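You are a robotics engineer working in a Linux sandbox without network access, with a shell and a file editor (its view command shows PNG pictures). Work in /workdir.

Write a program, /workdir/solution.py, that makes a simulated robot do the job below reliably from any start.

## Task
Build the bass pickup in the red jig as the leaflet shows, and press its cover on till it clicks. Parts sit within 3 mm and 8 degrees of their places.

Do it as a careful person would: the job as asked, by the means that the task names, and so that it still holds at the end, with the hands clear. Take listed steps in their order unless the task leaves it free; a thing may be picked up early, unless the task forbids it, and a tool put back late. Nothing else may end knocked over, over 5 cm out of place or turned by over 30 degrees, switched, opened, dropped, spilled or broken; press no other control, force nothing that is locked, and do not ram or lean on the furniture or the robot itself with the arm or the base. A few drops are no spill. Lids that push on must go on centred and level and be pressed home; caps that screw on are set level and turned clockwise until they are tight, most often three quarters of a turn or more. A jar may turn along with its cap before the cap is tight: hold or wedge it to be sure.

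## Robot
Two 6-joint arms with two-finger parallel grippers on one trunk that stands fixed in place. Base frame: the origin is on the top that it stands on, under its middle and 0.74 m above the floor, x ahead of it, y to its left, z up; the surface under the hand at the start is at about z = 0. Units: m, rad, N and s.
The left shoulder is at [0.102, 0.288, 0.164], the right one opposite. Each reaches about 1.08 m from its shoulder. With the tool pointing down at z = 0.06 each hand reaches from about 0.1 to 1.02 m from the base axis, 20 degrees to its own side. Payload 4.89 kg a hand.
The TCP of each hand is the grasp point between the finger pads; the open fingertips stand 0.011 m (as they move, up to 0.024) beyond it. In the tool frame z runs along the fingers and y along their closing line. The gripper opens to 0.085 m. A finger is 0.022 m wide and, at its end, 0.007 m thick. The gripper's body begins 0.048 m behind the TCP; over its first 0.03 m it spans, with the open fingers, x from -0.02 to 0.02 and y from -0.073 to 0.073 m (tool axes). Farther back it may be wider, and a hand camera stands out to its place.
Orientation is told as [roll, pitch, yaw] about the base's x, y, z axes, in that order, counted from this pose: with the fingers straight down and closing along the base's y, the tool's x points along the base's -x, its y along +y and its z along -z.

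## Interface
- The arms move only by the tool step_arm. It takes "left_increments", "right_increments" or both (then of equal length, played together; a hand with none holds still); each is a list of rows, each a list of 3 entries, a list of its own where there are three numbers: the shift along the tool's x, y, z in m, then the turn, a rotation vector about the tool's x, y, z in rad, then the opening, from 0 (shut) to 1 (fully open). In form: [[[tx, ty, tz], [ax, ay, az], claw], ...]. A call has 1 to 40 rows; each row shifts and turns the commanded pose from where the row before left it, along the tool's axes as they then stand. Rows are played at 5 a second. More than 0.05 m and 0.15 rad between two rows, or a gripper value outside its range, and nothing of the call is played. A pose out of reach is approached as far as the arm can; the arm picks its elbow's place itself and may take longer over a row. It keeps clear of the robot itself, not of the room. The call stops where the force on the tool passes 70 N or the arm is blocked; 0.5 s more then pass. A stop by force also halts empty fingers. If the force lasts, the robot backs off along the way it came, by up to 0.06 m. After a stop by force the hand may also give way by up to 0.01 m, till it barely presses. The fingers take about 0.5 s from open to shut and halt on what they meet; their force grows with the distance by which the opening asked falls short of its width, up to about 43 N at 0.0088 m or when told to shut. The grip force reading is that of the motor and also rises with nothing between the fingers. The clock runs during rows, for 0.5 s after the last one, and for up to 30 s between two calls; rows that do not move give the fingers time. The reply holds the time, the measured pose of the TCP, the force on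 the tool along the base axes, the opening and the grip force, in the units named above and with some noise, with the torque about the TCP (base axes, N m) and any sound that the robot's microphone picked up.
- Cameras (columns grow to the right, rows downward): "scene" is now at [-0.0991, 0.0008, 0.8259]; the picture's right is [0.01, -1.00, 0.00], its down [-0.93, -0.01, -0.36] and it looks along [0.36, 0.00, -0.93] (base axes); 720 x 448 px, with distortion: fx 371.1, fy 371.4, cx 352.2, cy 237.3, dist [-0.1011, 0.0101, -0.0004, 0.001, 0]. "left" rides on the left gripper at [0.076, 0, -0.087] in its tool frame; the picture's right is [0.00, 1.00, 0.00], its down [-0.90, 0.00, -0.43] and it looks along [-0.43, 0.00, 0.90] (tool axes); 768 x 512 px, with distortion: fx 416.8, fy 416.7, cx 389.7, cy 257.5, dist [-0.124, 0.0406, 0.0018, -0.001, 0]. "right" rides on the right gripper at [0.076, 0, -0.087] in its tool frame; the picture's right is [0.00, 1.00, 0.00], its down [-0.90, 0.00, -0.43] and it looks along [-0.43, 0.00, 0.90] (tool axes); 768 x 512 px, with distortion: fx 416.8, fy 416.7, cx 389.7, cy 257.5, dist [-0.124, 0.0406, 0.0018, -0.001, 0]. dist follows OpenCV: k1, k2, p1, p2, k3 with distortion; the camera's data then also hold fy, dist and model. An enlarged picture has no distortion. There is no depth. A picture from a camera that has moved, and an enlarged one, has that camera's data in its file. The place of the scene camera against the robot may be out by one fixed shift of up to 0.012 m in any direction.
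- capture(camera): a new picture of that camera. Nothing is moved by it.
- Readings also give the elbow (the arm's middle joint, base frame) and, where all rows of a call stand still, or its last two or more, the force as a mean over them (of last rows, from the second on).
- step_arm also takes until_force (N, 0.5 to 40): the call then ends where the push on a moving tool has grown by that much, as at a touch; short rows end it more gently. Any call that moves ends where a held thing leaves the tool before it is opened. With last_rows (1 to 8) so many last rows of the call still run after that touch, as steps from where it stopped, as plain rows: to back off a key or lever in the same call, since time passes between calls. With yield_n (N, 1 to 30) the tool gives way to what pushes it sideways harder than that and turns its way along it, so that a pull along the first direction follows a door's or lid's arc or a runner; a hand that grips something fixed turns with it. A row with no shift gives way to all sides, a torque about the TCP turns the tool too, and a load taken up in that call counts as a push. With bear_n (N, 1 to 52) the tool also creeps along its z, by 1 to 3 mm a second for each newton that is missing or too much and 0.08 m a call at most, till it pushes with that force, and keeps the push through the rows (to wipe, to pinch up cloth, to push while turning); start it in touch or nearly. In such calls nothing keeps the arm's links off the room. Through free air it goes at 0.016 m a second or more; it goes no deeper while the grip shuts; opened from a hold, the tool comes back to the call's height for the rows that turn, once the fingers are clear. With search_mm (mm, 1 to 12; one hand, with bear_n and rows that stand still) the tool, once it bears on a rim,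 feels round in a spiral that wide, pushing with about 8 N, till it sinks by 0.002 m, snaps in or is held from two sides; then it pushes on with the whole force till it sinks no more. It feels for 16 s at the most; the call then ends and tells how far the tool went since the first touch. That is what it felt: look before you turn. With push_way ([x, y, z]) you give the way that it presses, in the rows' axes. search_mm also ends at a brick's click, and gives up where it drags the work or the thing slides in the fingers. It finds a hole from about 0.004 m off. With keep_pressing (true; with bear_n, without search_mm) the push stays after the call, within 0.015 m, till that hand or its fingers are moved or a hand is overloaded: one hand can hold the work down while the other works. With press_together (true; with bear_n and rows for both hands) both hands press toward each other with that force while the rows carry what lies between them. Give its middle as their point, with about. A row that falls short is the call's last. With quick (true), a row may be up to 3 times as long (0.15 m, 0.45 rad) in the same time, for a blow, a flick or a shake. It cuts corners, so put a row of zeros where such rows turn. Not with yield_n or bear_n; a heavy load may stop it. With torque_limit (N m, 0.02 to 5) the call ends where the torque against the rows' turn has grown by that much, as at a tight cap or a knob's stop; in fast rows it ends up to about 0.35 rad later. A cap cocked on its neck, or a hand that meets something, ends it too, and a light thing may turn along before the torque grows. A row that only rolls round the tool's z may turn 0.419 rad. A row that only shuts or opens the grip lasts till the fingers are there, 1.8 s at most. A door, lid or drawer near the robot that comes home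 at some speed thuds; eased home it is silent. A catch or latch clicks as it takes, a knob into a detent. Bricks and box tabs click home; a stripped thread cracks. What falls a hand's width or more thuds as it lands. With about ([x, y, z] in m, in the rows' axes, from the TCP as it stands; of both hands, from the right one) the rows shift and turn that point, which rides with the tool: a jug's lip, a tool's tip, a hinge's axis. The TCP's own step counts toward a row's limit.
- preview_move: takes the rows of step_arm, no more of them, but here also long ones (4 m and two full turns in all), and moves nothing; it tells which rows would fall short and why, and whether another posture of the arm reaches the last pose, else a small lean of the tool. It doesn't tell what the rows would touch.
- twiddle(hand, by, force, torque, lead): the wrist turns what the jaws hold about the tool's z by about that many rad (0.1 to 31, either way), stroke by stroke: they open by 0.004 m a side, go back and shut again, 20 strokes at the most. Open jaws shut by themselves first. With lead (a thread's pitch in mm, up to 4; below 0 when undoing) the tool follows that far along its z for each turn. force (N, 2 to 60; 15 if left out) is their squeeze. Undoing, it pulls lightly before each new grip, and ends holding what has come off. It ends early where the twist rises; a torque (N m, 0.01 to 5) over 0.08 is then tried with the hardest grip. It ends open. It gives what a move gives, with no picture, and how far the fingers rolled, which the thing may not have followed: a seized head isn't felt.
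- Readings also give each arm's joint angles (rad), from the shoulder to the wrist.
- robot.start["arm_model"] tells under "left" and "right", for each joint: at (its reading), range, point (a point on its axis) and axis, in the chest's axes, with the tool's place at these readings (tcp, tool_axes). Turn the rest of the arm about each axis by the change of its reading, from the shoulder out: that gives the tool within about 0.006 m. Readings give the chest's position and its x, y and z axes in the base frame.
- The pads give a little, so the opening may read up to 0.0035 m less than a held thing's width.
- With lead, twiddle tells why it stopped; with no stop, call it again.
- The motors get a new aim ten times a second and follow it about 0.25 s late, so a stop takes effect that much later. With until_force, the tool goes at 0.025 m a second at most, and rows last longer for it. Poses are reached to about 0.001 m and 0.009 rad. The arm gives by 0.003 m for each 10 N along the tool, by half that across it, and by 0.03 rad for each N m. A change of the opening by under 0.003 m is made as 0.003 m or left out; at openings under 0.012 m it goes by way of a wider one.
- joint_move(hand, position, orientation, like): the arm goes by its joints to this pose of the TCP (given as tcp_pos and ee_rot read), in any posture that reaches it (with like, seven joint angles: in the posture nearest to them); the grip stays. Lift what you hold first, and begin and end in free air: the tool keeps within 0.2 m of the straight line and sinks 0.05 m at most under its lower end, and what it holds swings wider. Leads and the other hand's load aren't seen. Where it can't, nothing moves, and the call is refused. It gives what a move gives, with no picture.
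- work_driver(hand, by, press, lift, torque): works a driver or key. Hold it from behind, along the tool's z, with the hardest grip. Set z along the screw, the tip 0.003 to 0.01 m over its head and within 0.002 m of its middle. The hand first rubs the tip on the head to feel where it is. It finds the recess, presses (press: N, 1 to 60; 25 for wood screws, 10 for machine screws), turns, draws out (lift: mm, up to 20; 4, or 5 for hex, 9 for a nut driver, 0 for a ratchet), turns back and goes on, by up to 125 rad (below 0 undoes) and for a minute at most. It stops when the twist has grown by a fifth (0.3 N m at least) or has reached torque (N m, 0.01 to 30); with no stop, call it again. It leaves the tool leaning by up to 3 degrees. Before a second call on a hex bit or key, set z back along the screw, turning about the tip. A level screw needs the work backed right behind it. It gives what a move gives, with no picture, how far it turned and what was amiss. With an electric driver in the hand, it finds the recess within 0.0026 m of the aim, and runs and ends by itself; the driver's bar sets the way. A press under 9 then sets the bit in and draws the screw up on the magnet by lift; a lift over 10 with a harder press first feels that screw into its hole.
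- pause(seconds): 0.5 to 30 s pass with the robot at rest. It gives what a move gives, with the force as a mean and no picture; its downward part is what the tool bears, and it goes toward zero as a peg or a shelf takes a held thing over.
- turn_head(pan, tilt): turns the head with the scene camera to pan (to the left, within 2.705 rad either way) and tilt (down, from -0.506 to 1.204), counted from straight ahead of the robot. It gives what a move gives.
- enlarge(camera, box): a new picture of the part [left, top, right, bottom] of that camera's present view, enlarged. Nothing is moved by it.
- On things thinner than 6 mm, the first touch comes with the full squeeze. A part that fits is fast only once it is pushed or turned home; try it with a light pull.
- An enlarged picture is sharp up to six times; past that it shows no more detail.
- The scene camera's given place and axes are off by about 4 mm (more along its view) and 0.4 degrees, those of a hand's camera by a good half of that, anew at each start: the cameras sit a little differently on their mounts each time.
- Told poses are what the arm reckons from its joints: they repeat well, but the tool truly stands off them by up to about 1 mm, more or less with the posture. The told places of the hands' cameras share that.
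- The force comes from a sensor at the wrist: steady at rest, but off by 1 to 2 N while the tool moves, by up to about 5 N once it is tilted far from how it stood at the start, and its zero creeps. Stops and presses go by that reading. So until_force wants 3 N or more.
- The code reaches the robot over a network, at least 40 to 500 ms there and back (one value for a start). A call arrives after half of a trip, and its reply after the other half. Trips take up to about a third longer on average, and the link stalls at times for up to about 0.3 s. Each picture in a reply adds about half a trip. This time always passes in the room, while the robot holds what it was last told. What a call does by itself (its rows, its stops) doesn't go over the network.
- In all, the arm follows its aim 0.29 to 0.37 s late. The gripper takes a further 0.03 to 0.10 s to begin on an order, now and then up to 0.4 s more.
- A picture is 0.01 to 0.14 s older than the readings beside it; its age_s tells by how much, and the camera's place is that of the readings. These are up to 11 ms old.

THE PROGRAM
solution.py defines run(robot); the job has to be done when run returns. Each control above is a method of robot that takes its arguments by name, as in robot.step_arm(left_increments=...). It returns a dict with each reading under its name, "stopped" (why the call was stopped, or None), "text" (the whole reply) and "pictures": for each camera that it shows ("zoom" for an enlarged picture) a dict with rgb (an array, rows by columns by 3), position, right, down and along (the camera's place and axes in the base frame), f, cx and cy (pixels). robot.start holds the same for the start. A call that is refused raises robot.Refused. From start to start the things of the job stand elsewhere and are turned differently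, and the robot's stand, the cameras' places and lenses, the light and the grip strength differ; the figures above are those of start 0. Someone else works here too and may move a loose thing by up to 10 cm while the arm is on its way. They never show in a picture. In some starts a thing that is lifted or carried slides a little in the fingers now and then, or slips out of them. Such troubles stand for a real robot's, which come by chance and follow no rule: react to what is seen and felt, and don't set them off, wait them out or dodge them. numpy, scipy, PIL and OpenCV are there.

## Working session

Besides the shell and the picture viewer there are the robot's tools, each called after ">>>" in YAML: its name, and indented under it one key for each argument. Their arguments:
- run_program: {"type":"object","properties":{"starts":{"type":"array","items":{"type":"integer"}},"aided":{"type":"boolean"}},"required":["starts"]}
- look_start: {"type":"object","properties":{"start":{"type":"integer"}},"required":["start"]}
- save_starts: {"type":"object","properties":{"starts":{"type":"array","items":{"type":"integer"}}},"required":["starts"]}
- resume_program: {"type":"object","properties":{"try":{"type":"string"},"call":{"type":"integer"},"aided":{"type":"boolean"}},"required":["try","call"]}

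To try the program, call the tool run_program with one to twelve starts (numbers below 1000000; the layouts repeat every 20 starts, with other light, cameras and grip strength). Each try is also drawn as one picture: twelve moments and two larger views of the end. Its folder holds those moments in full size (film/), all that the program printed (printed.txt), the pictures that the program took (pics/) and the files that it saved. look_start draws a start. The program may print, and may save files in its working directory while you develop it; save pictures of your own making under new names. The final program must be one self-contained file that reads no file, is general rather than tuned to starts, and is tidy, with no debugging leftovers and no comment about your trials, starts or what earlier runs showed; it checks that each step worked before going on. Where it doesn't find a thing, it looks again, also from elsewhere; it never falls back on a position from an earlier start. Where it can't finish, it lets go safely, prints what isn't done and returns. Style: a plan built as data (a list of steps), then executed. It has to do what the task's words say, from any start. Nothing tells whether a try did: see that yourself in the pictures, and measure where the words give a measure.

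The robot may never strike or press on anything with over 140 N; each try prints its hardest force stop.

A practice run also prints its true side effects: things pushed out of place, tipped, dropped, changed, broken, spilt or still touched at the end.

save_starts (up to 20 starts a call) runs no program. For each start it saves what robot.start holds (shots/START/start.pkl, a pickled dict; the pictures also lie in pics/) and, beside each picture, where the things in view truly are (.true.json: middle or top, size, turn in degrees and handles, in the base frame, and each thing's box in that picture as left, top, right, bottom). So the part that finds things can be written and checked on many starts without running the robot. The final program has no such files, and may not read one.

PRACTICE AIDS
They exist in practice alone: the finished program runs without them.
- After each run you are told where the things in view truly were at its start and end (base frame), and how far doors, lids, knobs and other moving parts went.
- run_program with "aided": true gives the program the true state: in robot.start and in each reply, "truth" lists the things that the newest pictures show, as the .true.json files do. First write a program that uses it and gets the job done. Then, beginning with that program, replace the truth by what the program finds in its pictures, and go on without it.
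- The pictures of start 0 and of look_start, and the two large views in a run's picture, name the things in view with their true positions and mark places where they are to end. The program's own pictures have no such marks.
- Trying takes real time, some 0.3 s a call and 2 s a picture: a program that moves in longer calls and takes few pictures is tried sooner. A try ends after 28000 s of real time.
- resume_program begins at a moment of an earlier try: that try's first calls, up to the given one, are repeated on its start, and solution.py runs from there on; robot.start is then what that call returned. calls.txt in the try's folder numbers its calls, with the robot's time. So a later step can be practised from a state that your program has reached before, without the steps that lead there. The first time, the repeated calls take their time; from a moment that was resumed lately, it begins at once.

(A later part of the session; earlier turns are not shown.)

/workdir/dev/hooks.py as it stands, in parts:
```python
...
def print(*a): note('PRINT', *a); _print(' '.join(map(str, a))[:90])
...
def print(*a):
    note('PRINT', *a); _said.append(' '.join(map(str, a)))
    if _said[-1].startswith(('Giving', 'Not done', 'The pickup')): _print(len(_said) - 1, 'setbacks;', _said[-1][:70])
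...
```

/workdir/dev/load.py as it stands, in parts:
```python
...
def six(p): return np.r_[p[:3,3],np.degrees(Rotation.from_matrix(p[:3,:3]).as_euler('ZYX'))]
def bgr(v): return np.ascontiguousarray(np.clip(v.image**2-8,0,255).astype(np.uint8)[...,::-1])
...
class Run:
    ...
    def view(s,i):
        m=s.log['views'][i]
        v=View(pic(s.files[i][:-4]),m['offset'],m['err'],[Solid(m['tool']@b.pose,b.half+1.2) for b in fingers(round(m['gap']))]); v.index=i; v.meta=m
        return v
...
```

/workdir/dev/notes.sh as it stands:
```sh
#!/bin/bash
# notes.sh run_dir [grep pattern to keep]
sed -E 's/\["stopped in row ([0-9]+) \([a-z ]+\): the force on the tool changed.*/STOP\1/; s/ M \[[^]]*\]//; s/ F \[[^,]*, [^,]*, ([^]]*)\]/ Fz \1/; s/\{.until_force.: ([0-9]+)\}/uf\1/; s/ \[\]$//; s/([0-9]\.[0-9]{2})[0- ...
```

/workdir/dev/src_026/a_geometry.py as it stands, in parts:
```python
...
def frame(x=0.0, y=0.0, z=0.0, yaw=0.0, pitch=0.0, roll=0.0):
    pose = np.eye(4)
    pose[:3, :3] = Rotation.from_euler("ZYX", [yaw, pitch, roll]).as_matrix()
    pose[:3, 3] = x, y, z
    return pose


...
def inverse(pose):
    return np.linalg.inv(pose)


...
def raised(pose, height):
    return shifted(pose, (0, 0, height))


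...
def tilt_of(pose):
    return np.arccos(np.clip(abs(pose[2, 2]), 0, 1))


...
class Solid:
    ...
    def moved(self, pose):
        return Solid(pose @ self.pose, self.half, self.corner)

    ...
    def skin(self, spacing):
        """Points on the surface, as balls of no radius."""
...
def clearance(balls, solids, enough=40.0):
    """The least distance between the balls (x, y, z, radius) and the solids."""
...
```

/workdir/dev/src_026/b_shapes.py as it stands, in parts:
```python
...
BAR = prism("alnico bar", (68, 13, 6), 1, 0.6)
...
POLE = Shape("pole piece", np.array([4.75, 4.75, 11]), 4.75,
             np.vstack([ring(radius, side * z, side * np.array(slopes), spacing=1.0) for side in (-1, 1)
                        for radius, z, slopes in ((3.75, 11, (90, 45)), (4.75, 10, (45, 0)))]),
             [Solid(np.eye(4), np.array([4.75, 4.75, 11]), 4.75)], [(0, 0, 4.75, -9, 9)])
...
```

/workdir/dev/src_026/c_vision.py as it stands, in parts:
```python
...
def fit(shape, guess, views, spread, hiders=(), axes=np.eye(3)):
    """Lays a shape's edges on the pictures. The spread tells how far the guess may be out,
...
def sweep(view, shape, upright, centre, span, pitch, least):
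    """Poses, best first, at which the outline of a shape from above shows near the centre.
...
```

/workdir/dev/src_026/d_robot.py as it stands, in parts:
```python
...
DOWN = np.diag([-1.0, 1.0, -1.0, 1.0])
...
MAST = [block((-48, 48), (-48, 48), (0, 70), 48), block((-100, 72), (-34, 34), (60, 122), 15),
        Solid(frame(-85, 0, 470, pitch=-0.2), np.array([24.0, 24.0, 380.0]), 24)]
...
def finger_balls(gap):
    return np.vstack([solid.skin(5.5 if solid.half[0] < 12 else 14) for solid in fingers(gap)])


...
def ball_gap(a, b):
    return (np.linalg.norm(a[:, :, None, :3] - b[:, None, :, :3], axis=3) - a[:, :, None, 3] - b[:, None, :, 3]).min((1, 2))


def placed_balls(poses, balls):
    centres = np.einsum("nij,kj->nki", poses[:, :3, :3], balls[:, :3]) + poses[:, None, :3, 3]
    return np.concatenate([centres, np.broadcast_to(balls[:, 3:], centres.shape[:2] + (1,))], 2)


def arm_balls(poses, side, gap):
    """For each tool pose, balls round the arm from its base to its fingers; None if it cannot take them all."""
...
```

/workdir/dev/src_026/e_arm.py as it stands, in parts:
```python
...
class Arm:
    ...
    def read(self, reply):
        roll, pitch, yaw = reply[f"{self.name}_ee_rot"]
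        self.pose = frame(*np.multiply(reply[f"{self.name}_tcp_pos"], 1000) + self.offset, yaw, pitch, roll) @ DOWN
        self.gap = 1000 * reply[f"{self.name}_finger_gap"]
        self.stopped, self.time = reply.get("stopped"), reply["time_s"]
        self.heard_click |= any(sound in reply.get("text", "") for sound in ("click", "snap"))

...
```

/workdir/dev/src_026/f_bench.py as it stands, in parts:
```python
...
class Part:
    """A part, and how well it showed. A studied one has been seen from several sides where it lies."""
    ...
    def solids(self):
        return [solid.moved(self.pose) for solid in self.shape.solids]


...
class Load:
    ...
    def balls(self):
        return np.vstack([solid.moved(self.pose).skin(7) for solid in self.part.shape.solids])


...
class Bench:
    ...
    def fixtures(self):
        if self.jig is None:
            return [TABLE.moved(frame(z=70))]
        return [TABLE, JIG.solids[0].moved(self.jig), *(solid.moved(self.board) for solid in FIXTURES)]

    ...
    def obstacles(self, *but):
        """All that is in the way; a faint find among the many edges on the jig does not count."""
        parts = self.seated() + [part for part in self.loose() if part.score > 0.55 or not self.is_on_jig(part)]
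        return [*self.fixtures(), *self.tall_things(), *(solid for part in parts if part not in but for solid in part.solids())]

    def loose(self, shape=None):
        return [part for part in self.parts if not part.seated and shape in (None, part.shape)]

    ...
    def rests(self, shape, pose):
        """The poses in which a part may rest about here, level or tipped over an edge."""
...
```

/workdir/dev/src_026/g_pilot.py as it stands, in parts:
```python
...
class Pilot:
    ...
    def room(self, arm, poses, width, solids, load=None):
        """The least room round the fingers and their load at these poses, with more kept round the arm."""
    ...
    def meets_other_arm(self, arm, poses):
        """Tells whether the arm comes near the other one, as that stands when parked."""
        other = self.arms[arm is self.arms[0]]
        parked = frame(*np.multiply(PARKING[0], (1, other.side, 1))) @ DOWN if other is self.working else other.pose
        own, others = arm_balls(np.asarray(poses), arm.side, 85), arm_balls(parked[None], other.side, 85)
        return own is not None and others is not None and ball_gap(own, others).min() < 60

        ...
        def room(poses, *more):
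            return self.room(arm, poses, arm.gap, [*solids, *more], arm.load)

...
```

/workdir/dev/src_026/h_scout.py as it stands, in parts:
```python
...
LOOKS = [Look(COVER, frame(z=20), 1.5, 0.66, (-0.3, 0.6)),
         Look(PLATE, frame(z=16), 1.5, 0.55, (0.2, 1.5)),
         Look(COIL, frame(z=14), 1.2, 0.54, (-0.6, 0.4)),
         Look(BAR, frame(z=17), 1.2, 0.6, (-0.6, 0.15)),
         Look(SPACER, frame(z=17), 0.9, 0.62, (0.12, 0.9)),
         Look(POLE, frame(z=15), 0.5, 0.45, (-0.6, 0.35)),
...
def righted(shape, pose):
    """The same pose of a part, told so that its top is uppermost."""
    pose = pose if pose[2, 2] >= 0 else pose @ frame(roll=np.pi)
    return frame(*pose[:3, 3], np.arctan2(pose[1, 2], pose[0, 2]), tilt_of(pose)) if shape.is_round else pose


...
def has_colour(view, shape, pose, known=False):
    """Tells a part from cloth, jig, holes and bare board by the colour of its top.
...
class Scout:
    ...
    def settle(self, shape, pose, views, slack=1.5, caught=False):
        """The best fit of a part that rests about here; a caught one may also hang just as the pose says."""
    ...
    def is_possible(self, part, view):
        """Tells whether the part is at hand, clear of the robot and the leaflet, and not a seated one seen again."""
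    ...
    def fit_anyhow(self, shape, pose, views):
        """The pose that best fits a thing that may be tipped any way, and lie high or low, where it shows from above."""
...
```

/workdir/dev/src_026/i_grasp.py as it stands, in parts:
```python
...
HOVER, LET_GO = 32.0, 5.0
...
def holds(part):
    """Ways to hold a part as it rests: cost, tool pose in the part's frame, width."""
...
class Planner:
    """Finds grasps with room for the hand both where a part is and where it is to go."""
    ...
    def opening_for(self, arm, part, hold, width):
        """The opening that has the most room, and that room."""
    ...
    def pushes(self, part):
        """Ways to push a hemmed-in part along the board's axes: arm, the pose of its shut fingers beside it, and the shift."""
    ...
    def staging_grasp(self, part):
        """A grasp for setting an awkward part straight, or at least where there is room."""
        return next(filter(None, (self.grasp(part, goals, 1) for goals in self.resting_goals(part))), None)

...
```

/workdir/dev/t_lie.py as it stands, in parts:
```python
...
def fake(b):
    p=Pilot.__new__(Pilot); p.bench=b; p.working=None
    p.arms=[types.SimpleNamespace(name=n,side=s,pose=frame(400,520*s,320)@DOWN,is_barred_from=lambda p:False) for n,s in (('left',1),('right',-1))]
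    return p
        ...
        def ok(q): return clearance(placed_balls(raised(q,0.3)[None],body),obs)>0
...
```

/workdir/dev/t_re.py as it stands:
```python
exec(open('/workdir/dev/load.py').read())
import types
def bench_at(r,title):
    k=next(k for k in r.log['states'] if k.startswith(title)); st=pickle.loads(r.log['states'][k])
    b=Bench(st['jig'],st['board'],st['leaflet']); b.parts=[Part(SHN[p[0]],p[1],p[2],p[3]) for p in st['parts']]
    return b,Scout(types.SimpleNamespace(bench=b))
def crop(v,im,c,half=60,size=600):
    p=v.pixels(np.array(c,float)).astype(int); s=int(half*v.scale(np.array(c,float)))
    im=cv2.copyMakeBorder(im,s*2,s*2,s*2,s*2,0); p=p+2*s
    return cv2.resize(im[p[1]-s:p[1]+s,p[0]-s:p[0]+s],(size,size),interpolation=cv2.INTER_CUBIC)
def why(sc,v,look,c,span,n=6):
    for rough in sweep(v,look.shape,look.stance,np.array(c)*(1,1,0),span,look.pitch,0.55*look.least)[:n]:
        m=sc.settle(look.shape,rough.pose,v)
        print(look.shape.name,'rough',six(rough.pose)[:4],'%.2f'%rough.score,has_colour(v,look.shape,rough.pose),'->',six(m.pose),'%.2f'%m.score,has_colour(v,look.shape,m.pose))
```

View /workdir/dev/m.png

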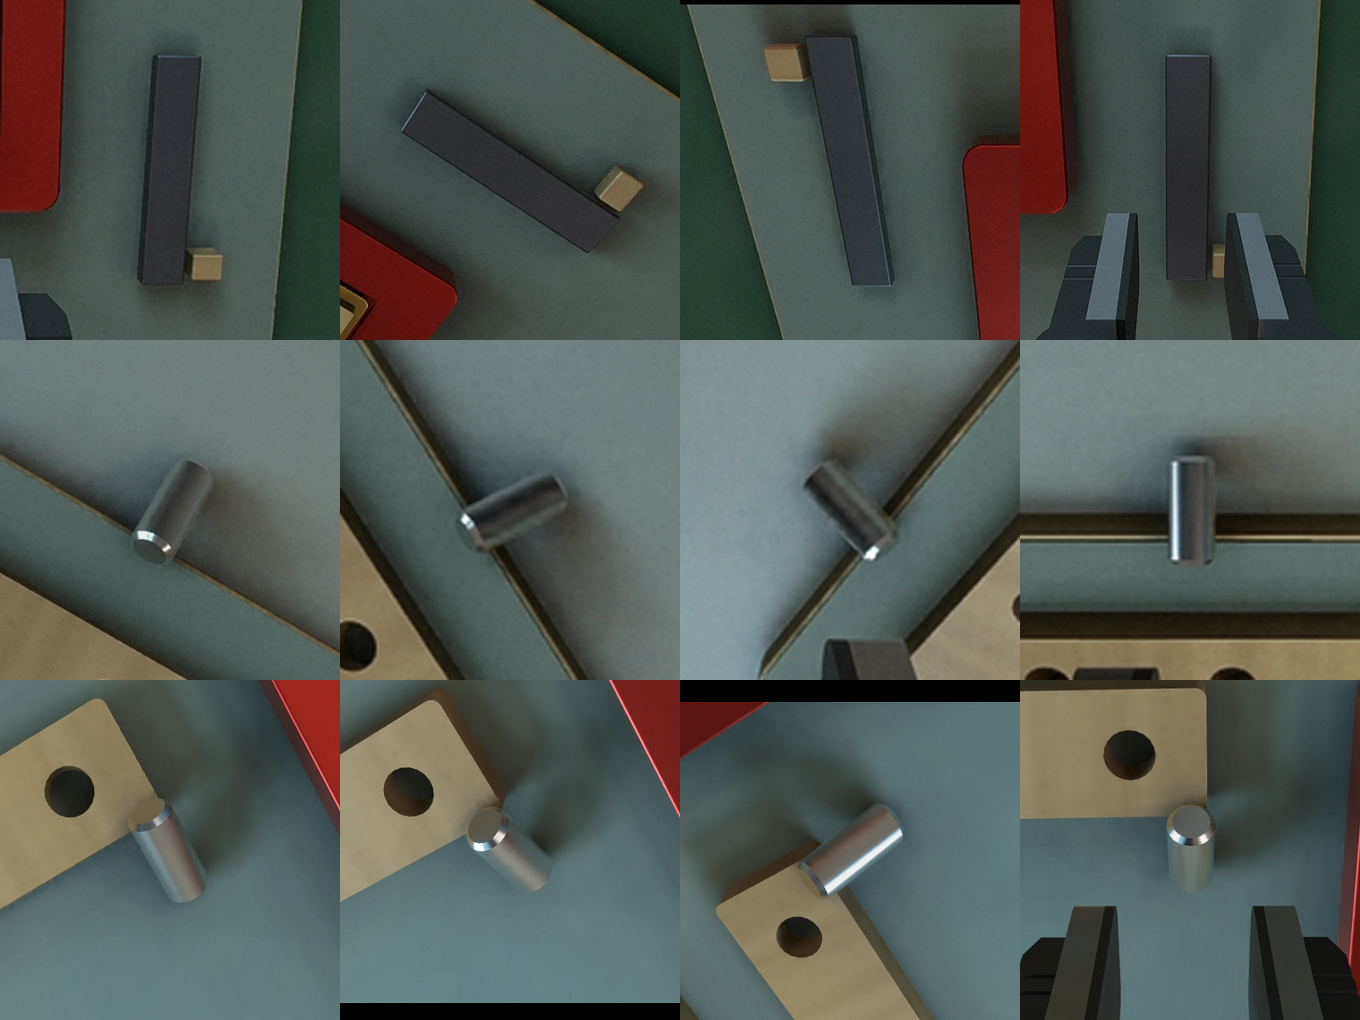

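```bash
cd /workdir; for s in 62 74; do echo == $s; W=170 dev/notes.sh runs/026_start$s | grep "INJECT\|TRICK\|STEP" | tail -12 | grep -v SETBACK; W=190 dev/notes.sh runs/026_start$s | tac | sed '/STEP/q' | tac | grep -v "  fit\|call\|lean\|PREVIEW" | head -22;   done
```

```text
== 62
 206  358.5 ==== STEP front coil onto its pins
 219  383.7 INJECT drop coil [434.06,-91.99,58.95,71.91,0.0,0.11]
 260  453.4 ==== STEP rear coil onto its pins
 285  491.0 ==== STEP pole piece 1 into the front coil
 310  529.8 ==== STEP pole piece 2 into the front coil
 347  594.0 INJECT trick pole piece [338.92,36.29,58.38,-62.73,-0.16,89.95]
 364  617.8 ==== STEP pole piece 3 into the front coil
 404  694.9 ==== STEP pole piece 4 into the front coil
 429  735.9 ==== STEP pole piece 1 into the rear coil
 454  778.6 ==== STEP pole piece 2 into the rear coil
 582 1018.8 INJECT drop pole piece [189.13,-119.34,47.45,44.89,0.04,0.29]
 688 1230.8 INJECT drop pole piece [342.84,30.95,72.18,0.0,0.34,0.11]
 454  778.6 ==== STEP pole piece 2 into the rear coil
 458  787.2 approach True v97 pole piece [162.31,-75.29,11.05,0.0,-0.0,-0.0] 0.81 right w9.5 open21.5 tilt0 hold[0.0,0.0,24.15]
 463  795.3 take gap 9.7
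 475  813.2 height_felt 5.5
 478  820.4 height_felt 5.3
 481  827.3 height_felt 5.5
 483  830.6 confirm SETBACK the pole piece is not home
 483  830.6 PRINT pole piece 2 into the rear coil: the pole piece is not home
 490  839.2 search [340.  31.  16.] (110,)  v101
 494  848.3 height_felt 5.4
 497  855.4 height_felt 5.4
 500  862.3 height_felt 5.6
 502  865.7 confirm SETBACK the pole piece is not home
 502  865.7 PRINT pole piece 2 into the rear coil: the pole piece is not home
 509  873.1 search [341.  29.  16.] (110,)  v103
 517  884.7 study pole piece [342.  31.  34.] 20 [104,105,106] 4s
 521  902.1 approach True v107 pole piece [342.01,32.29,34.19,-0.0,-0.0,-0.0] 0.61 right w9.5 open17.5 tilt0 hold[0.0,0.0,31.75]
 523  905.9 take SETBACK the fingers met something on their way to the pole piece
 523  905.9 fetch SETBACK the fingers met something on their way to the pole piece
 523  905.9 PRINT pole piece 2 into the rear coil: the fingers met something on their way to the pole piece
 530  914.5 search [342.  32.  16.] (110,)  v109
 534  925.9 approach True v110 pole piece [277.45,-290.29,11.02,-0.0,0.0,-0.01] 0.75 right w9.5 open21.5 tilt0 hold[4.33,2.5,24.15]
== 74
 338  567.1 ==== STEP pole piece 1 into the front coil
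 363  606.2 ==== STEP pole piece 2 into the front coil
 400  670.9 INJECT trick pole piece [320.08,62.15,57.54,-71.77,45.18,89.87]
 416  691.5 ==== STEP pole piece 3 into the front coil
 441  735.5 ==== STEP pole piece 4 into the front coil
 466  775.5 ==== STEP pole piece 1 into the rear coil
 491  815.4 ==== STEP pole piece 2 into the rear coil
 516  853.0 ==== STEP pole piece 3 into the rear coil
 555  920.6 INJECT trick pole piece [327.48,50.97,57.55,131.93,89.66,90.0]
 572  941.8 ==== STEP pole piece 4 into the rear coil
 840 1533.4 INJECT drop pole piece [293.53,126.56,66.11,162.64,4.36,21.18]
 883 1618.3 INJECT drop pole piece [317.94,70.48,70.68,0.07,0.29,-0.23]
 572  941.8 ==== STEP pole piece 4 into the rear coil
 597  992.3 search [209.   5.   5.] (125,)  v128
 597  992.3 approach False v128 pole piece [208.66,5.26,4.76,-90.11,89.99,179.22] 0.46 left w22 open34 tilt0 hold[-19.98,10.0,0.0]
 605 1004.4 study pole piece [319.  51.  52.] 20 [129,130,131] 4s
 609 1016.8 approach True v132 pole piece [317.06,50.78,51.74,0.02,-3.14,-0.77] 0.43 left w9.5 open21.5 tilt3 hold[0.0,0.0,24.15]
 614 1024.7 take SETBACK the fingers did not close on the pole piece
 614 1024.7 fetch SETBACK the fingers did not close on the pole piece
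 614 1024.7 PRINT pole piece 4 into the rear coil: the fingers did not close on the pole piece
 620 1031.7 search [317.  51.  16.] (110,)  v134
 627 1040.3 study pole piece [318.  49.  34.] 20 [135,136,137] 4s
 627 1040.3 push_out [317.95,49.27,34.1,0.0,0.0,0.01]
 629 1069.3 search [318.  49.  34.] (50,)  v138
 635 1076.4 study pole piece [315.  57.  52.] 20 [139,140,141] 5s
 638 1086.4 approach True v142 pole piece [315.23,58.3,53.47,0.09,5.41,1.88] 0.47 left w9.5 open21.5 tilt6 hold[0.0,0.0,24.15]
 643 1094.2 take SETBACK the fingers did not close on the pole piece
 643 1094.2 fetch SETBACK the fingers did not close on the pole piece
 643 1094.2 PRINT pole piece 4 into the rear coil: the fingers did not close on the pole piece
 649 1101.1 search [315.  58.  16.] (110,)  v144
 657 1111.4 study pole piece [325.  63.  52.] 20 [145,146,147] 4s
 663 1125.0 search [325.  63.  52.] (125,)  v149
 663 1125.0 approach False v149 pole piece [325.48,63.39,52.1,-0.0,0.0,0.0] 0.46 left w9.5 open21.5 tilt0 hold[0.0,0.0,24.15]
 670 1134.3 study pole piece [327.  63.  52.] 20 [150,151,152] 4s
```

```bash
cd /workdir; export OMP_NUM_THREADS=1 OPENBLAS_NUM_THREADS=1; cat > /tmp/a.py <<'E'
exec(open('/workdir/dev/t_re.py').read())
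ims=[]
for d,vs,c,h in (('runs/026_start62',(104,105,106,107),(337,25,40),35),('runs/026_start74',(129,130,131,132),(322,55,45),35),('runs/026_start74',(145,146,147,150),(322,55,45),35)):
    R=Run(d)
    ims.append(np.hstack([crop(R.view(i),bgr(R.view(i)),c,h,340) for i in vs]))
cv2.imwrite('dev/m.png',np.vstack(ims))
E
python3 /tmp/a.py;  W=190 dev/notes.sh runs/026_start62 | sed -n '/^ 347/,/STEP pole piece 4 into the front/p' | grep -v "  fit\|call\|lean\|PREVIEW" | head -22; W=190 dev/notes.sh runs/026_start62 | sed -n '/^ 534/,$p' | grep -v "  fit\|call\|lean\|PREVIEW\|SETBACK" | head -40
```

```text
 347  594.0 INJECT trick pole piece [338.92,36.29,58.38,-62.73,-0.16,89.95]
 356  606.4 search [340.  37.  16.] (110,)  v73
 364  617.8 study pole piece [340.  37.  16.] 70 [74,75,76] 7s
 364  617.8 ==== STEP pole piece 3 into the front coil
 372  636.4 study pole piece [331.  33.  52.] 20 [77,78,79] 3s
 379  655.5 search [331.  33.  52.] (125,)  v81
 379  655.5 approach False v81 pole piece [330.73,32.5,52.09,-0.0,0.0,-0.0] 0.47 right w9.5 open21.5 tilt0 hold[0.0,0.0,24.15]
 383  664.2 approach True v82 pole piece [282.1,-213.03,20.04,0.0,0.0,-0.01] 0.80 right w9.5 open21.5 tilt0 hold[0.0,0.0,24.15]
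 388  672.2 take gap 9.7
 400  691.4 height_felt 0.31
 404  694.9 is_in_seat True
 404  694.9 ==== STEP pole piece 4 into the front coil
 534  925.9 approach True v110 pole piece [277.45,-290.29,11.02,-0.0,0.0,-0.01] 0.75 right w9.5 open21.5 tilt0 hold[4.33,2.5,24.15]
 539  934.0 take gap 9.7
 579 1013.4 PRINT pole piece 2 into the rear coil: the pole piece does not enter
 582 1018.8 INJECT drop pole piece [189.13,-119.34,47.45,44.89,0.04,0.29]
 584 1021.8 PRINT pole piece 2 into the rear coil: the pole piece slipped out
 590 1032.0 search [ 191. -115.   16.] (110,)  v114
 598 1043.4 study pole piece [ 191. -115.   16.] 70 [115,116,117] 5s [([176.63,-139.43,4.99,57.84,89.99,-0.0],0.59)]
 602 1070.0 approach True v118 pole piece [177.15,-138.96,4.72,57.55,90.0,-0.16] 0.62 right w9.5 open21.5 tilt46 hold[-20.87,0.0,15.66]
 607 1078.2 take gap 9.7
 614 1091.9 set_down [249.96,-19.17,20.0,45.04,0.0,0.0]
 618 1104.2 approach True v120 pole piece [252.38,-19.66,20.17,-0.0,0.01,-0.01] 0.79 right w9.5 open21.5 tilt0 hold[0.0,0.0,27.15]
 623 1112.3 take gap 9.4
 663 1189.7 PRINT pole piece 2 into the rear coil: the pole piece does not enter
 671 1201.9 set_down [249.95,0.83,20.0,0.04,0.0,0.0]
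 677 1208.1 search [344.  29.  16.] (110,)  v125
 681 1220.5 approach True v126 pole piece [249.37,0.33,20.02,-0.0,0.0,-0.0] 0.80 right w9.5 open21.5 tilt0 hold[0.0,0.0,27.15]
 686 1228.6 take gap 9.7
 688 1230.8 INJECT drop pole piece [342.84,30.95,72.18,0.0,0.34,0.11]
 690 1233.1 PRINT pole piece 2 into the rear coil: the pole piece slipped out
 696 1239.1 search [342.  31.  16.] (110,)  v128
 704 1250.5 study pole piece [342.  31.  16.] 70 [129,130,131] 5s
 712 1266.1 study pole piece [343.  31.  34.] 20 [132,133,134] 4s
 716 1282.7 approach True v135 pole piece [343.35,32.24,34.19,0.0,0.0,-0.01] 0.58 right w9.5 open17.5 tilt0 hold[0.0,0.0,31.75]
 718 1286.3 PRINT pole piece 2 into the rear coil: the fingers met something on their way to the pole piece
 725 1294.9 search [343.  33.  16.] (110,)  v137
 733 1306.2 study pole piece [328.  36.  52.] 20 [138,139,140] 3s
 740 1328.9 search [328.  36.  52.] (125,)  v142
 740 1328.9 approach False v142 pole piece [328.08,35.97,52.1,0.0,0.0,0.0] 0.45 right w9.5 open21.5 tilt0 hold[0.0,0.0,27.15]
 748 1339.9 study pole piece [331.  20.  52.] 20 [143,144,145] 4s [([349.34,32.24,32.41,-177.81,30.55,0.0],0.43)]
 755 1357.5 search [331.  20.  52.] (125,)  v147
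 755 1357.5 approach False v147 pole piece [331.04,20.09,52.11,-0.0,-0.0,0.0] 0.47 right w9.5 open21.5 tilt0 hold[0.0,0.0,24.15]
 763 1369.2 study pole piece [331.  20.  52.] 20 [148,149,150] 4s
 770 1392.4 search [331.  20.  52.] (125,)  v152
 770 1392.4 approach False v152 pole piece [331.39,19.67,52.1,0.0,-0.0,-0.0] 0.53 right w9.5 open21.5 tilt0 hold[0.0,0.0,27.15]
 778 1403.6 study pole piece [325.   5.  52.] 20 [153,154,155] 4s
 785 1422.4 search [325.   5.  52.] (125,)  v157
 785 1422.4 approach False v157 pole piece [325.24,4.66,52.1,-0.0,-0.0,0.0] 0.46 right w9.5 open21.5 tilt0 hold[0.0,0.0,27.15]
 793 1434.5 study pole piece [328.  35.  52.] 20 [158,159,160] 3s
 800 1454.3 search [328.  35.  52.] (125,)  v162
 800 1454.3 approach False v162 pole piece [327.76,34.62,52.1,0.0,0.0,0.0] 0.53 right w9.5 open21.5 tilt0 hold[0.0,0.0,27.15]
```

View /workdir/dev/m.png

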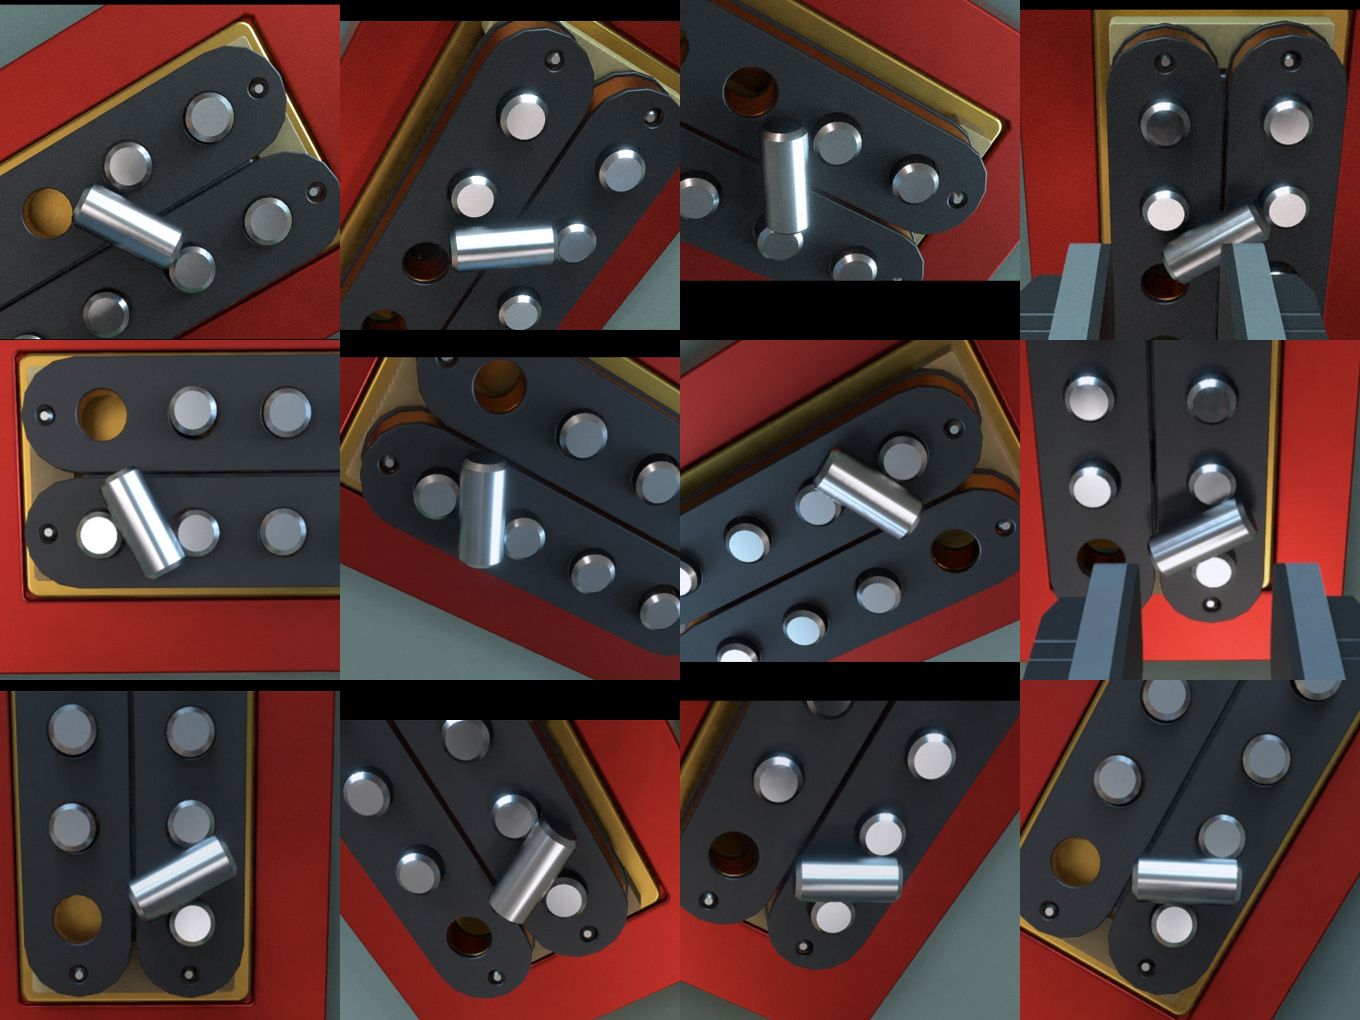

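```bash
cd /workdir; export OMP_NUM_THREADS=1 OPENBLAS_NUM_THREADS=1; cat > /tmp/a.py <<'E'
exec(open('/workdir/dev/t_re.py').read())
for d,st,vs,c in (('runs/026_start62','pole piece 2 into the rear',(104,105,106),(342,31,34)),('runs/026_start74','pole piece 4 into the rear',(129,130,131),(319,51,52)),('runs/026_start62','pole piece 3 into the front',(74,75,76),(340,37,16))):
    R=Run(d); b,sc=bench_at(R,st); views=[R.view(i) for i in vs]; c=np.array(c,float); span=20 if c[2]>16 else 70
    look=LOOKS[-1]
    for z in (0,38):
        print(d,'z',z)
        for rough in sweep(views[0],POLE,look.stance,c*(1,1,0)+(0,0,z),span,look.pitch,0.5*look.least)[:2+span//15]:
            pose=righted(POLE,sc.fit_anyhow(POLE,rough.pose,views)); m=sc.settle(POLE,pose,views,0.8,True); part=Part(POLE,righted(POLE,m.pose),m.score)
            print('  ',six(rough.pose)[:3],'%.2f'%rough.score,'->',six(part.pose),'%.2f'%m.score,[has_colour(v,POLE,part.pose) for v in views],sc.is_possible(part,views[0]))
E
python3 /tmp/a.py
```

```text
runs/026_start62 z 0
   [340.6  35.9   7. ] 0.60 -> [339.06  38.06  46.79 122.87  63.58   0.  ] 0.33 [np.False_, np.False_, np.False_] True
   [335.7  24.7   7. ] 0.58 -> [338.11  21.53  33.95 -64.83  50.16   0.  ] 0.36 [np.False_, np.False_, np.False_] False
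   [347.6  11.4   7. ] 0.56 -> [344.32  14.23  48.   179.42  66.22   0.  ] 0.40 [np.False_, np.False_, np.False_] True
runs/026_start62 z 38
   [342.   50.6  45. ] 0.60 -> [ 344.21   50.41   48.22 -179.59   65.23    0.  ] 0.39 [np.False_, np.False_, np.False_] True
   [331.5  38.   45. ] 0.56 -> [331.67  37.99  45.98  32.53  90.     0.  ] 0.61 [np.True_, np.True_, np.True_] True
   [341.3  22.6  45. ] 0.53 -> [342.49  22.79  43.45 179.36  67.49   0.  ] 0.38 [np.False_, np.False_, np.False_] True
runs/026_start74 z 0
   [312.7  48.2   7. ] 0.60 -> [311.6   49.31  34.23   2.77  32.99  -0.  ] 0.41 [np.True_, np.True_, np.True_] False
   [320.4  51.7   7. ] 0.57 -> [ 318.75   53.86   44.45 -174.24   63.46   -0.  ] 0.34 [np.False_, np.False_, np.False_] True
   [313.4  70.6   7. ] 0.57 -> [311.65  65.93  36.51  35.56  42.73   0.  ] 0.40 [np.True_, np.True_, np.True_] False
runs/026_start74 z 38
   [319.7  60.8  45. ] 0.63 -> [319.73  60.59  46.71  27.17  89.99   0.  ] 0.68 [np.True_, np.True_, np.True_] True
   [316.2  48.9  45. ] 0.58 -> [319.77  48.49  46.05 116.94  89.99  -0.  ] 0.36 [np.False_, np.False_, np.False_] True
   [316.9  31.4  45. ] 0.52 -> [318.13  31.58  43.16  -0.2   70.37   0.  ] 0.29 [np.False_, np.False_, np.False_] True
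runs/026_start62 z 0
   [337.9  47.5   7. ] 0.59 -> [336.67  45.93  45.47  31.75  90.    -0.  ] 0.36 [np.False_, np.False_, np.False_] True
   [317.6   1.3   7. ] 0.59 -> [321.75   5.06  39.11 115.53  54.08   0.  ] 0.35 [np.False_, np.False_, np.False_] False
   [326.7 -21.8   7. ] 0.58 -> [327.46 -19.94  16.36 -89.74  74.84   0.  ] 0.38 [False, False, False] True
   [326.7 102.8   7. ] 0.57 -> [324.51  99.9   19.27  88.63  88.54   0.  ] 0.46 [False, False, False] True
   [319.7  44.7   7. ] 0.57 -> [324.42  41.35  52.35 -55.67  71.99  -0.  ] 0.35 [np.False_, np.False_, np.False_] True
   [321.1 102.8   7. ] 0.57 -> [323.57  99.82  19.43  90.54  89.03  -0.  ] 0.45 [False, False, False] True
runs/026_start62 z 38
   [335.8  34.9  45. ] 0.66 -> [ 335.52   35.66   46.52 -153.3    89.11    0.  ] 0.60 [np.True_, np.True_, np.True_] True
   [319.7  48.9  45. ] 0.62 -> [ 319.04   49.21   40.48 -178.29   78.16   -0.  ] 0.33 [np.False_, False, np.False_] True
   [341.4  20.9  45. ] 0.61 -> [341.17  20.92  40.51   1.75  76.89   0.  ] 0.34 [np.False_, np.False_, np.False_] True
   [341.4  58.   45. ] 0.60 -> [341.18  58.72  40.77  -0.82  75.81  -0.  ] 0.33 [np.False_, np.False_, np.False_] True
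   [341.4  66.4  45. ] 0.59 -> [341.54  68.09  40.51  -0.72  70.86  -0.  ] 0.33 [np.False_, np.False_, False] True
   [342.8   6.9  45. ] 0.57 -> [343.77   5.19  36.57 106.54  50.71   0.  ] 0.42 [np.False_, np.False_, np.False_] True<sys>:0: UserWarning: Gimbal lock detected. Setting third angle to zero since it is not possible to uniquely determine all angles.
```

```bash
cd /workdir; export OMP_NUM_THREADS=1 OPENBLAS_NUM_THREADS=1; cat > /tmp/a.py <<'E'
src=open('/workdir/dev/t_lie.py').read().split("R=Run")[0]; exec(src)
R=Run('runs/026_start63'); b,sc=bench_at(R,'pole piece 4 into the rear'); pl=Planner(fake(b))
print([(p.shape.name,six(p.pose),p.score) for p in b.loose()])
part=min(b.loose(POLE),key=lambda p:np.linalg.norm(p.pose[:2,3]-(157,-261)))
print(six(inverse(b.board)@part.pose), clearance(part.solids()[0].skin(1),b.obstacles(part)))
for arm in pl.pilot.arms:
    n=0;ok=[]
    for cost,hold,w in holds(part):
        T=part.pose@hold
        if arm_balls(T[None],arm.side,20) is not None:
            n+=1
            o,r=pl.opening_for(arm,part,hold,w)
            if r>1: ok.append((cost,w,np.degrees(tilt_of(T)),hold))
    print(arm.name,n,len(ok),sorted(set(round(o[2]) for o in ok)))
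print(pl.staging_grasp(part)); print(len(list(pl.pushes(part))))
for x in (157,170,185,200):
  for yaw in range(0,360,45): print(x,yaw,[arm_balls((frame(x,-261,25,np.radians(yaw))@DOWN)[None],s,20) is not None for s in (1,-1)],end=' ')
  print()
E
python3 /tmp/a.py 2>/dev/null
```

```text
[('cover', array([362.61, 115.3 ,  20.04,  90.16,  -0.  ,   0.  ]), np.float64(0.9069458154930332)), ('pole piece', array([ 157.41, -261.37,   10.2 ,    0.22,   54.7 ,    0.16]), np.float64(0.7961738721453093))]
[-202.12  122.57   -5.8   -89.79   54.7     0.16] -0.03010289579336245
left 753 0 []
right 86 0 []
None
8
157 0 [True, False] 157 45 [True, False] 157 90 [True, False] 157 135 [True, False] 157 180 [True, False] 157 225 [True, False] 157 270 [True, False] 157 315 [True, False] 
170 0 [True, False] 170 45 [True, False] 170 90 [True, False] 170 135 [True, False] 170 180 [True, False] 170 225 [True, False] 170 270 [True, False] 170 315 [True, False] 
185 0 [True, False] 185 45 [True, False] 185 90 [True, False] 185 135 [True, False] 185 180 [True, False] 185 225 [True, False] 185 270 [True, False] 185 315 [True, False] 
200 0 [True, False] 200 45 [True, False] 200 90 [True, False] 200 135 [True, False] 200 180 [True, False] 200 225 [True, False] 200 270 [True, False] 200 315 [True, False] 
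```

```bash
cd /workdir; export OMP_NUM_THREADS=1 OPENBLAS_NUM_THREADS=1; cat > /tmp/a.py <<'E'
src=open('/workdir/dev/t_lie.py').read().split("R=Run")[0]; exec(src)
R=Run('runs/026_start63'); b,sc=bench_at(R,'pole piece 4 into the rear'); pl=Planner(fake(b))
part=min(b.loose(POLE),key=lambda p:np.linalg.norm(p.pose[:2,3]-(157,-261)))
arm=pl.pilot.arms[0]
print([a.name for a in pl.pilot.arms])
import collections
C=collections.Counter()
for cost,hold,w in holds(part):
    T=part.pose@hold
    if arm_balls(T[None],arm.side,20) is None: C['reach']+=1; continue
    others=b.obstacles(part)
    if pl.pilot.room(arm,[T],w,others)<0.4:
        tips=placed_balls(T[None],finger_balls(round(w))); balls=arm_balls(T[None],1,round(w))
        C['room tips' if clearance(tips,others)<0.4 else 'room arm mast' if clearance(balls[:,9:],MAST)<6.4 else 'room arm other']+=1; continue
    way=[raised(T,h) for h in (2,8,16,HOVER)]
    if pl.pilot.meets_other_arm(arm,way[::3]):
        C['other',round(float(ball_gap(arm_balls(np.array(way[::3]),1,85),arm_balls(pl.pilot.arms[1].pose[None],-1,85)).min()),-1)]+=1; continue
    C['ok',round(pl.opening_for(arm,part,hold,w)[1])]+=1
print(C)
E
python3 /tmp/a.py 2>/dev/null; W=190 dev/notes.sh runs/026_start63 | sed -n '/^ 583/,/^ 680/p' | grep -v "  fit" | head -50
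```

```text
['left', 'right']
Counter({'room tips': 425, 'reach': 193, ('other', -40.0): 47, ('other', -50.0): 45, ('other', -60.0): 44, ('other', -70.0): 40, 'room arm mast': 32, 'room arm other': 26, ('other', -20.0): 25, ('other', -90.0): 18, ('other', -30.0): 16, ('other', -10.0): 15, ('other', -80.0): 14, ('other', 0.0): 6})
 583 1112.9 INJECT drop pole piece [199.88,-119.13,56.76,134.83,-0.24,-0.16]
 585 1116.1 set_down SETBACK the pole piece slipped out
 585 1116.1 fetch SETBACK the pole piece slipped out
 585 1116.1 PRINT pole piece 3 into the rear coil: the pole piece slipped out
 591 1124.8 search [ 203. -121.   16.] (110,)  v119
 599 1138.3 study pole piece [ 203. -121.   16.] 70 [120,121,122] 5s
 603 1158.3 approach True v123 pole piece [144.04,-262.35,4.73,0.42,90.0,-0.44] 0.73 right w9.5 open21.5 tilt46 hold[-22.97,0.0,13.66]
 605 1162.3   call uf4 z 0.0304 Fz 0.9 gap 0.0208
 608 1167.2 take gap 9.2
 610 1168.9 INJECT drop pole piece [144.64,-261.94,60.97,90.77,89.72,90.14]
 612 1171.7 set_down SETBACK the pole piece slipped out
 612 1171.7 fetch SETBACK the pole piece slipped out
 612 1171.7 PRINT pole piece 3 into the rear coil: the pole piece slipped out
 618 1180.5 search [ 140. -262.   16.] (110,)  v125
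 627 1195.3 study pole piece [ 140. -262.   16.] 70 [126,127,128] 6s [([157.18,-261.4,10.59,0.18,54.51,0.0],0.71)]
 633 1240.3 push_out [157.18,-261.4,10.59,0.18,54.51,0.0]
 637 1250.6 search [ 157. -261.   11.] (50,)  v129
 641 1258.3 approach True v130 pole piece [200.35,-117.96,19.99,-0.0,-0.0,-0.0] 0.82 right w9.5 open21.5 tilt0 hold[0.0,0.0,24.15]
 643 1262.1   call uf4 z 0.0474 Fz -0.3 gap 0.0208
 646 1267.0 take gap 9.6
 652 1274.8   call uf3 z 0.074 Fz -0.5 gap 0.0096
 653 1276.5   call uf8 z 0.0654 Fz -0.7 gap 0.0096
 658 1286.9   call uf4 z 0.0685 Fz 0.8 gap 0.0 STOP12
 658 1286.9 height_felt 0.1
 662 1290.9 is_in_seat True
 662 1290.9 ==== STEP pole piece 4 into the rear coil
 668 1330.7 push_out [157.41,-261.37,10.2,0.22,54.7,0.16]
 672 1340.7 search [ 157. -261.   10.] (50,)  v135
 678 1379.1 push_out [157.41,-261.22,9.88,0.3,54.78,0.31]
 682 1388.8 search [ 157. -261.   10.] (50,)  v136
 688 1424.5 push_out [157.53,-261.28,9.65,0.29,54.97,0.26]
 692 1434.3 search [ 158. -261.   10.] (50,)  v137
 698 1471.6 push_out [157.51,-261.25,9.47,0.25,55.03,0.15]
 702 1481.2 search [ 158. -261.    9.] (50,)  v138
 707 1493.6 search [ 90. 111.  16.] () {'lean': 0.0} v139
 710 1497.9 search [260. 111.  16.] () {'lean': 0.0} v140
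 713 1501.9 search [430. 111.  16.] () {'lean': 0.0} v141
 716 1507.2 search [430. -59.  16.] () {'lean': 0.0} v142
 719 1511.3 search [260. -59.  16.] () {'lean': 0.0} v143
 722 1516.2 search [ 90. -59.  16.] () {'lean': 0.0} v144
 727 1531.4 search [  90. -229.   16.] () {'lean': 0.0} v145
 730 1535.9 search [ 260. -229.   16.] () {'lean': 0.0} v146
 733 1540.2 search [ 430. -229.   16.] () {'lean': 0.0} v147
 736 1544.6 search [ 430. -399.   16.] () {'lean': 0.0} v148
 739 1549.1 search [ 260. -399.   16.] () {'lean': 0.0} v149
 742 1553.3 search [  90. -399.   16.] () {'lean': 0.0} v150
 745 1559.9 search [ 345. -144.   16.] () {'lean': 0.0} v151
 748 1564.1 search [ 175. -144.   16.] () {'lean': 0.0} v152
 751 1568.4 search [   5. -144.   16.] () {'lean': 0.0} v153
 754 1573.9 search [ 345. -314.   16.] () {'lean': 0.0} v154
```

```bash
cd /workdir; export OMP_NUM_THREADS=1 OPENBLAS_NUM_THREADS=1; cat > /tmp/a.py <<'E'
exec(open('/workdir/dev/t_re.py').read())
R=Run('runs/026_start72'); b,sc=bench_at(R,'alnico'); views=[R.view(i) for i in (52,53,54)]
pose=frame(252.75,99.86,11.15,np.radians(89.26),np.radians(-.6),np.radians(-2.26))
print([six(r) for r in b.rests(BAR,pose)], six(inverse(b.board)@pose))
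for z in (12,11.5,11):
    m=fit(BAR,frame(252.75,99.86,z,np.radians(89.26)),views,(1,1,.3,.002,.002,.02)); print(six(m.pose),m.score)
m=sc.settle(BAR,pose,views,0.8,True); print(six(m.pose),m.score)
print(clearance(BAR.solids[0].moved(frame(252.75,99.86,12,np.radians(89.26))).skin(1),b.fixtures()[3:]))
E
python3 /tmp/a.py 2>/dev/null
```

```text
[array([252.63,  99.83,  12.  ,  89.26,   0.  ,   0.  ])] [59.68 78.31 -4.85 -0.64 -0.6  -2.26]
[252.73 100.35  11.59  89.45   0.03  -0.01] 0.7775658694375379
[252.66  99.82  11.17  89.36  -0.03  -0.01] 0.7941245335991894
[252.63  99.81  10.99  89.35  -0.02  -0.01] 0.7956385259909706
[252.75  99.86  11.15  89.27  -0.6   -2.26] 0.7947105465988548
1.4668854479772069
```

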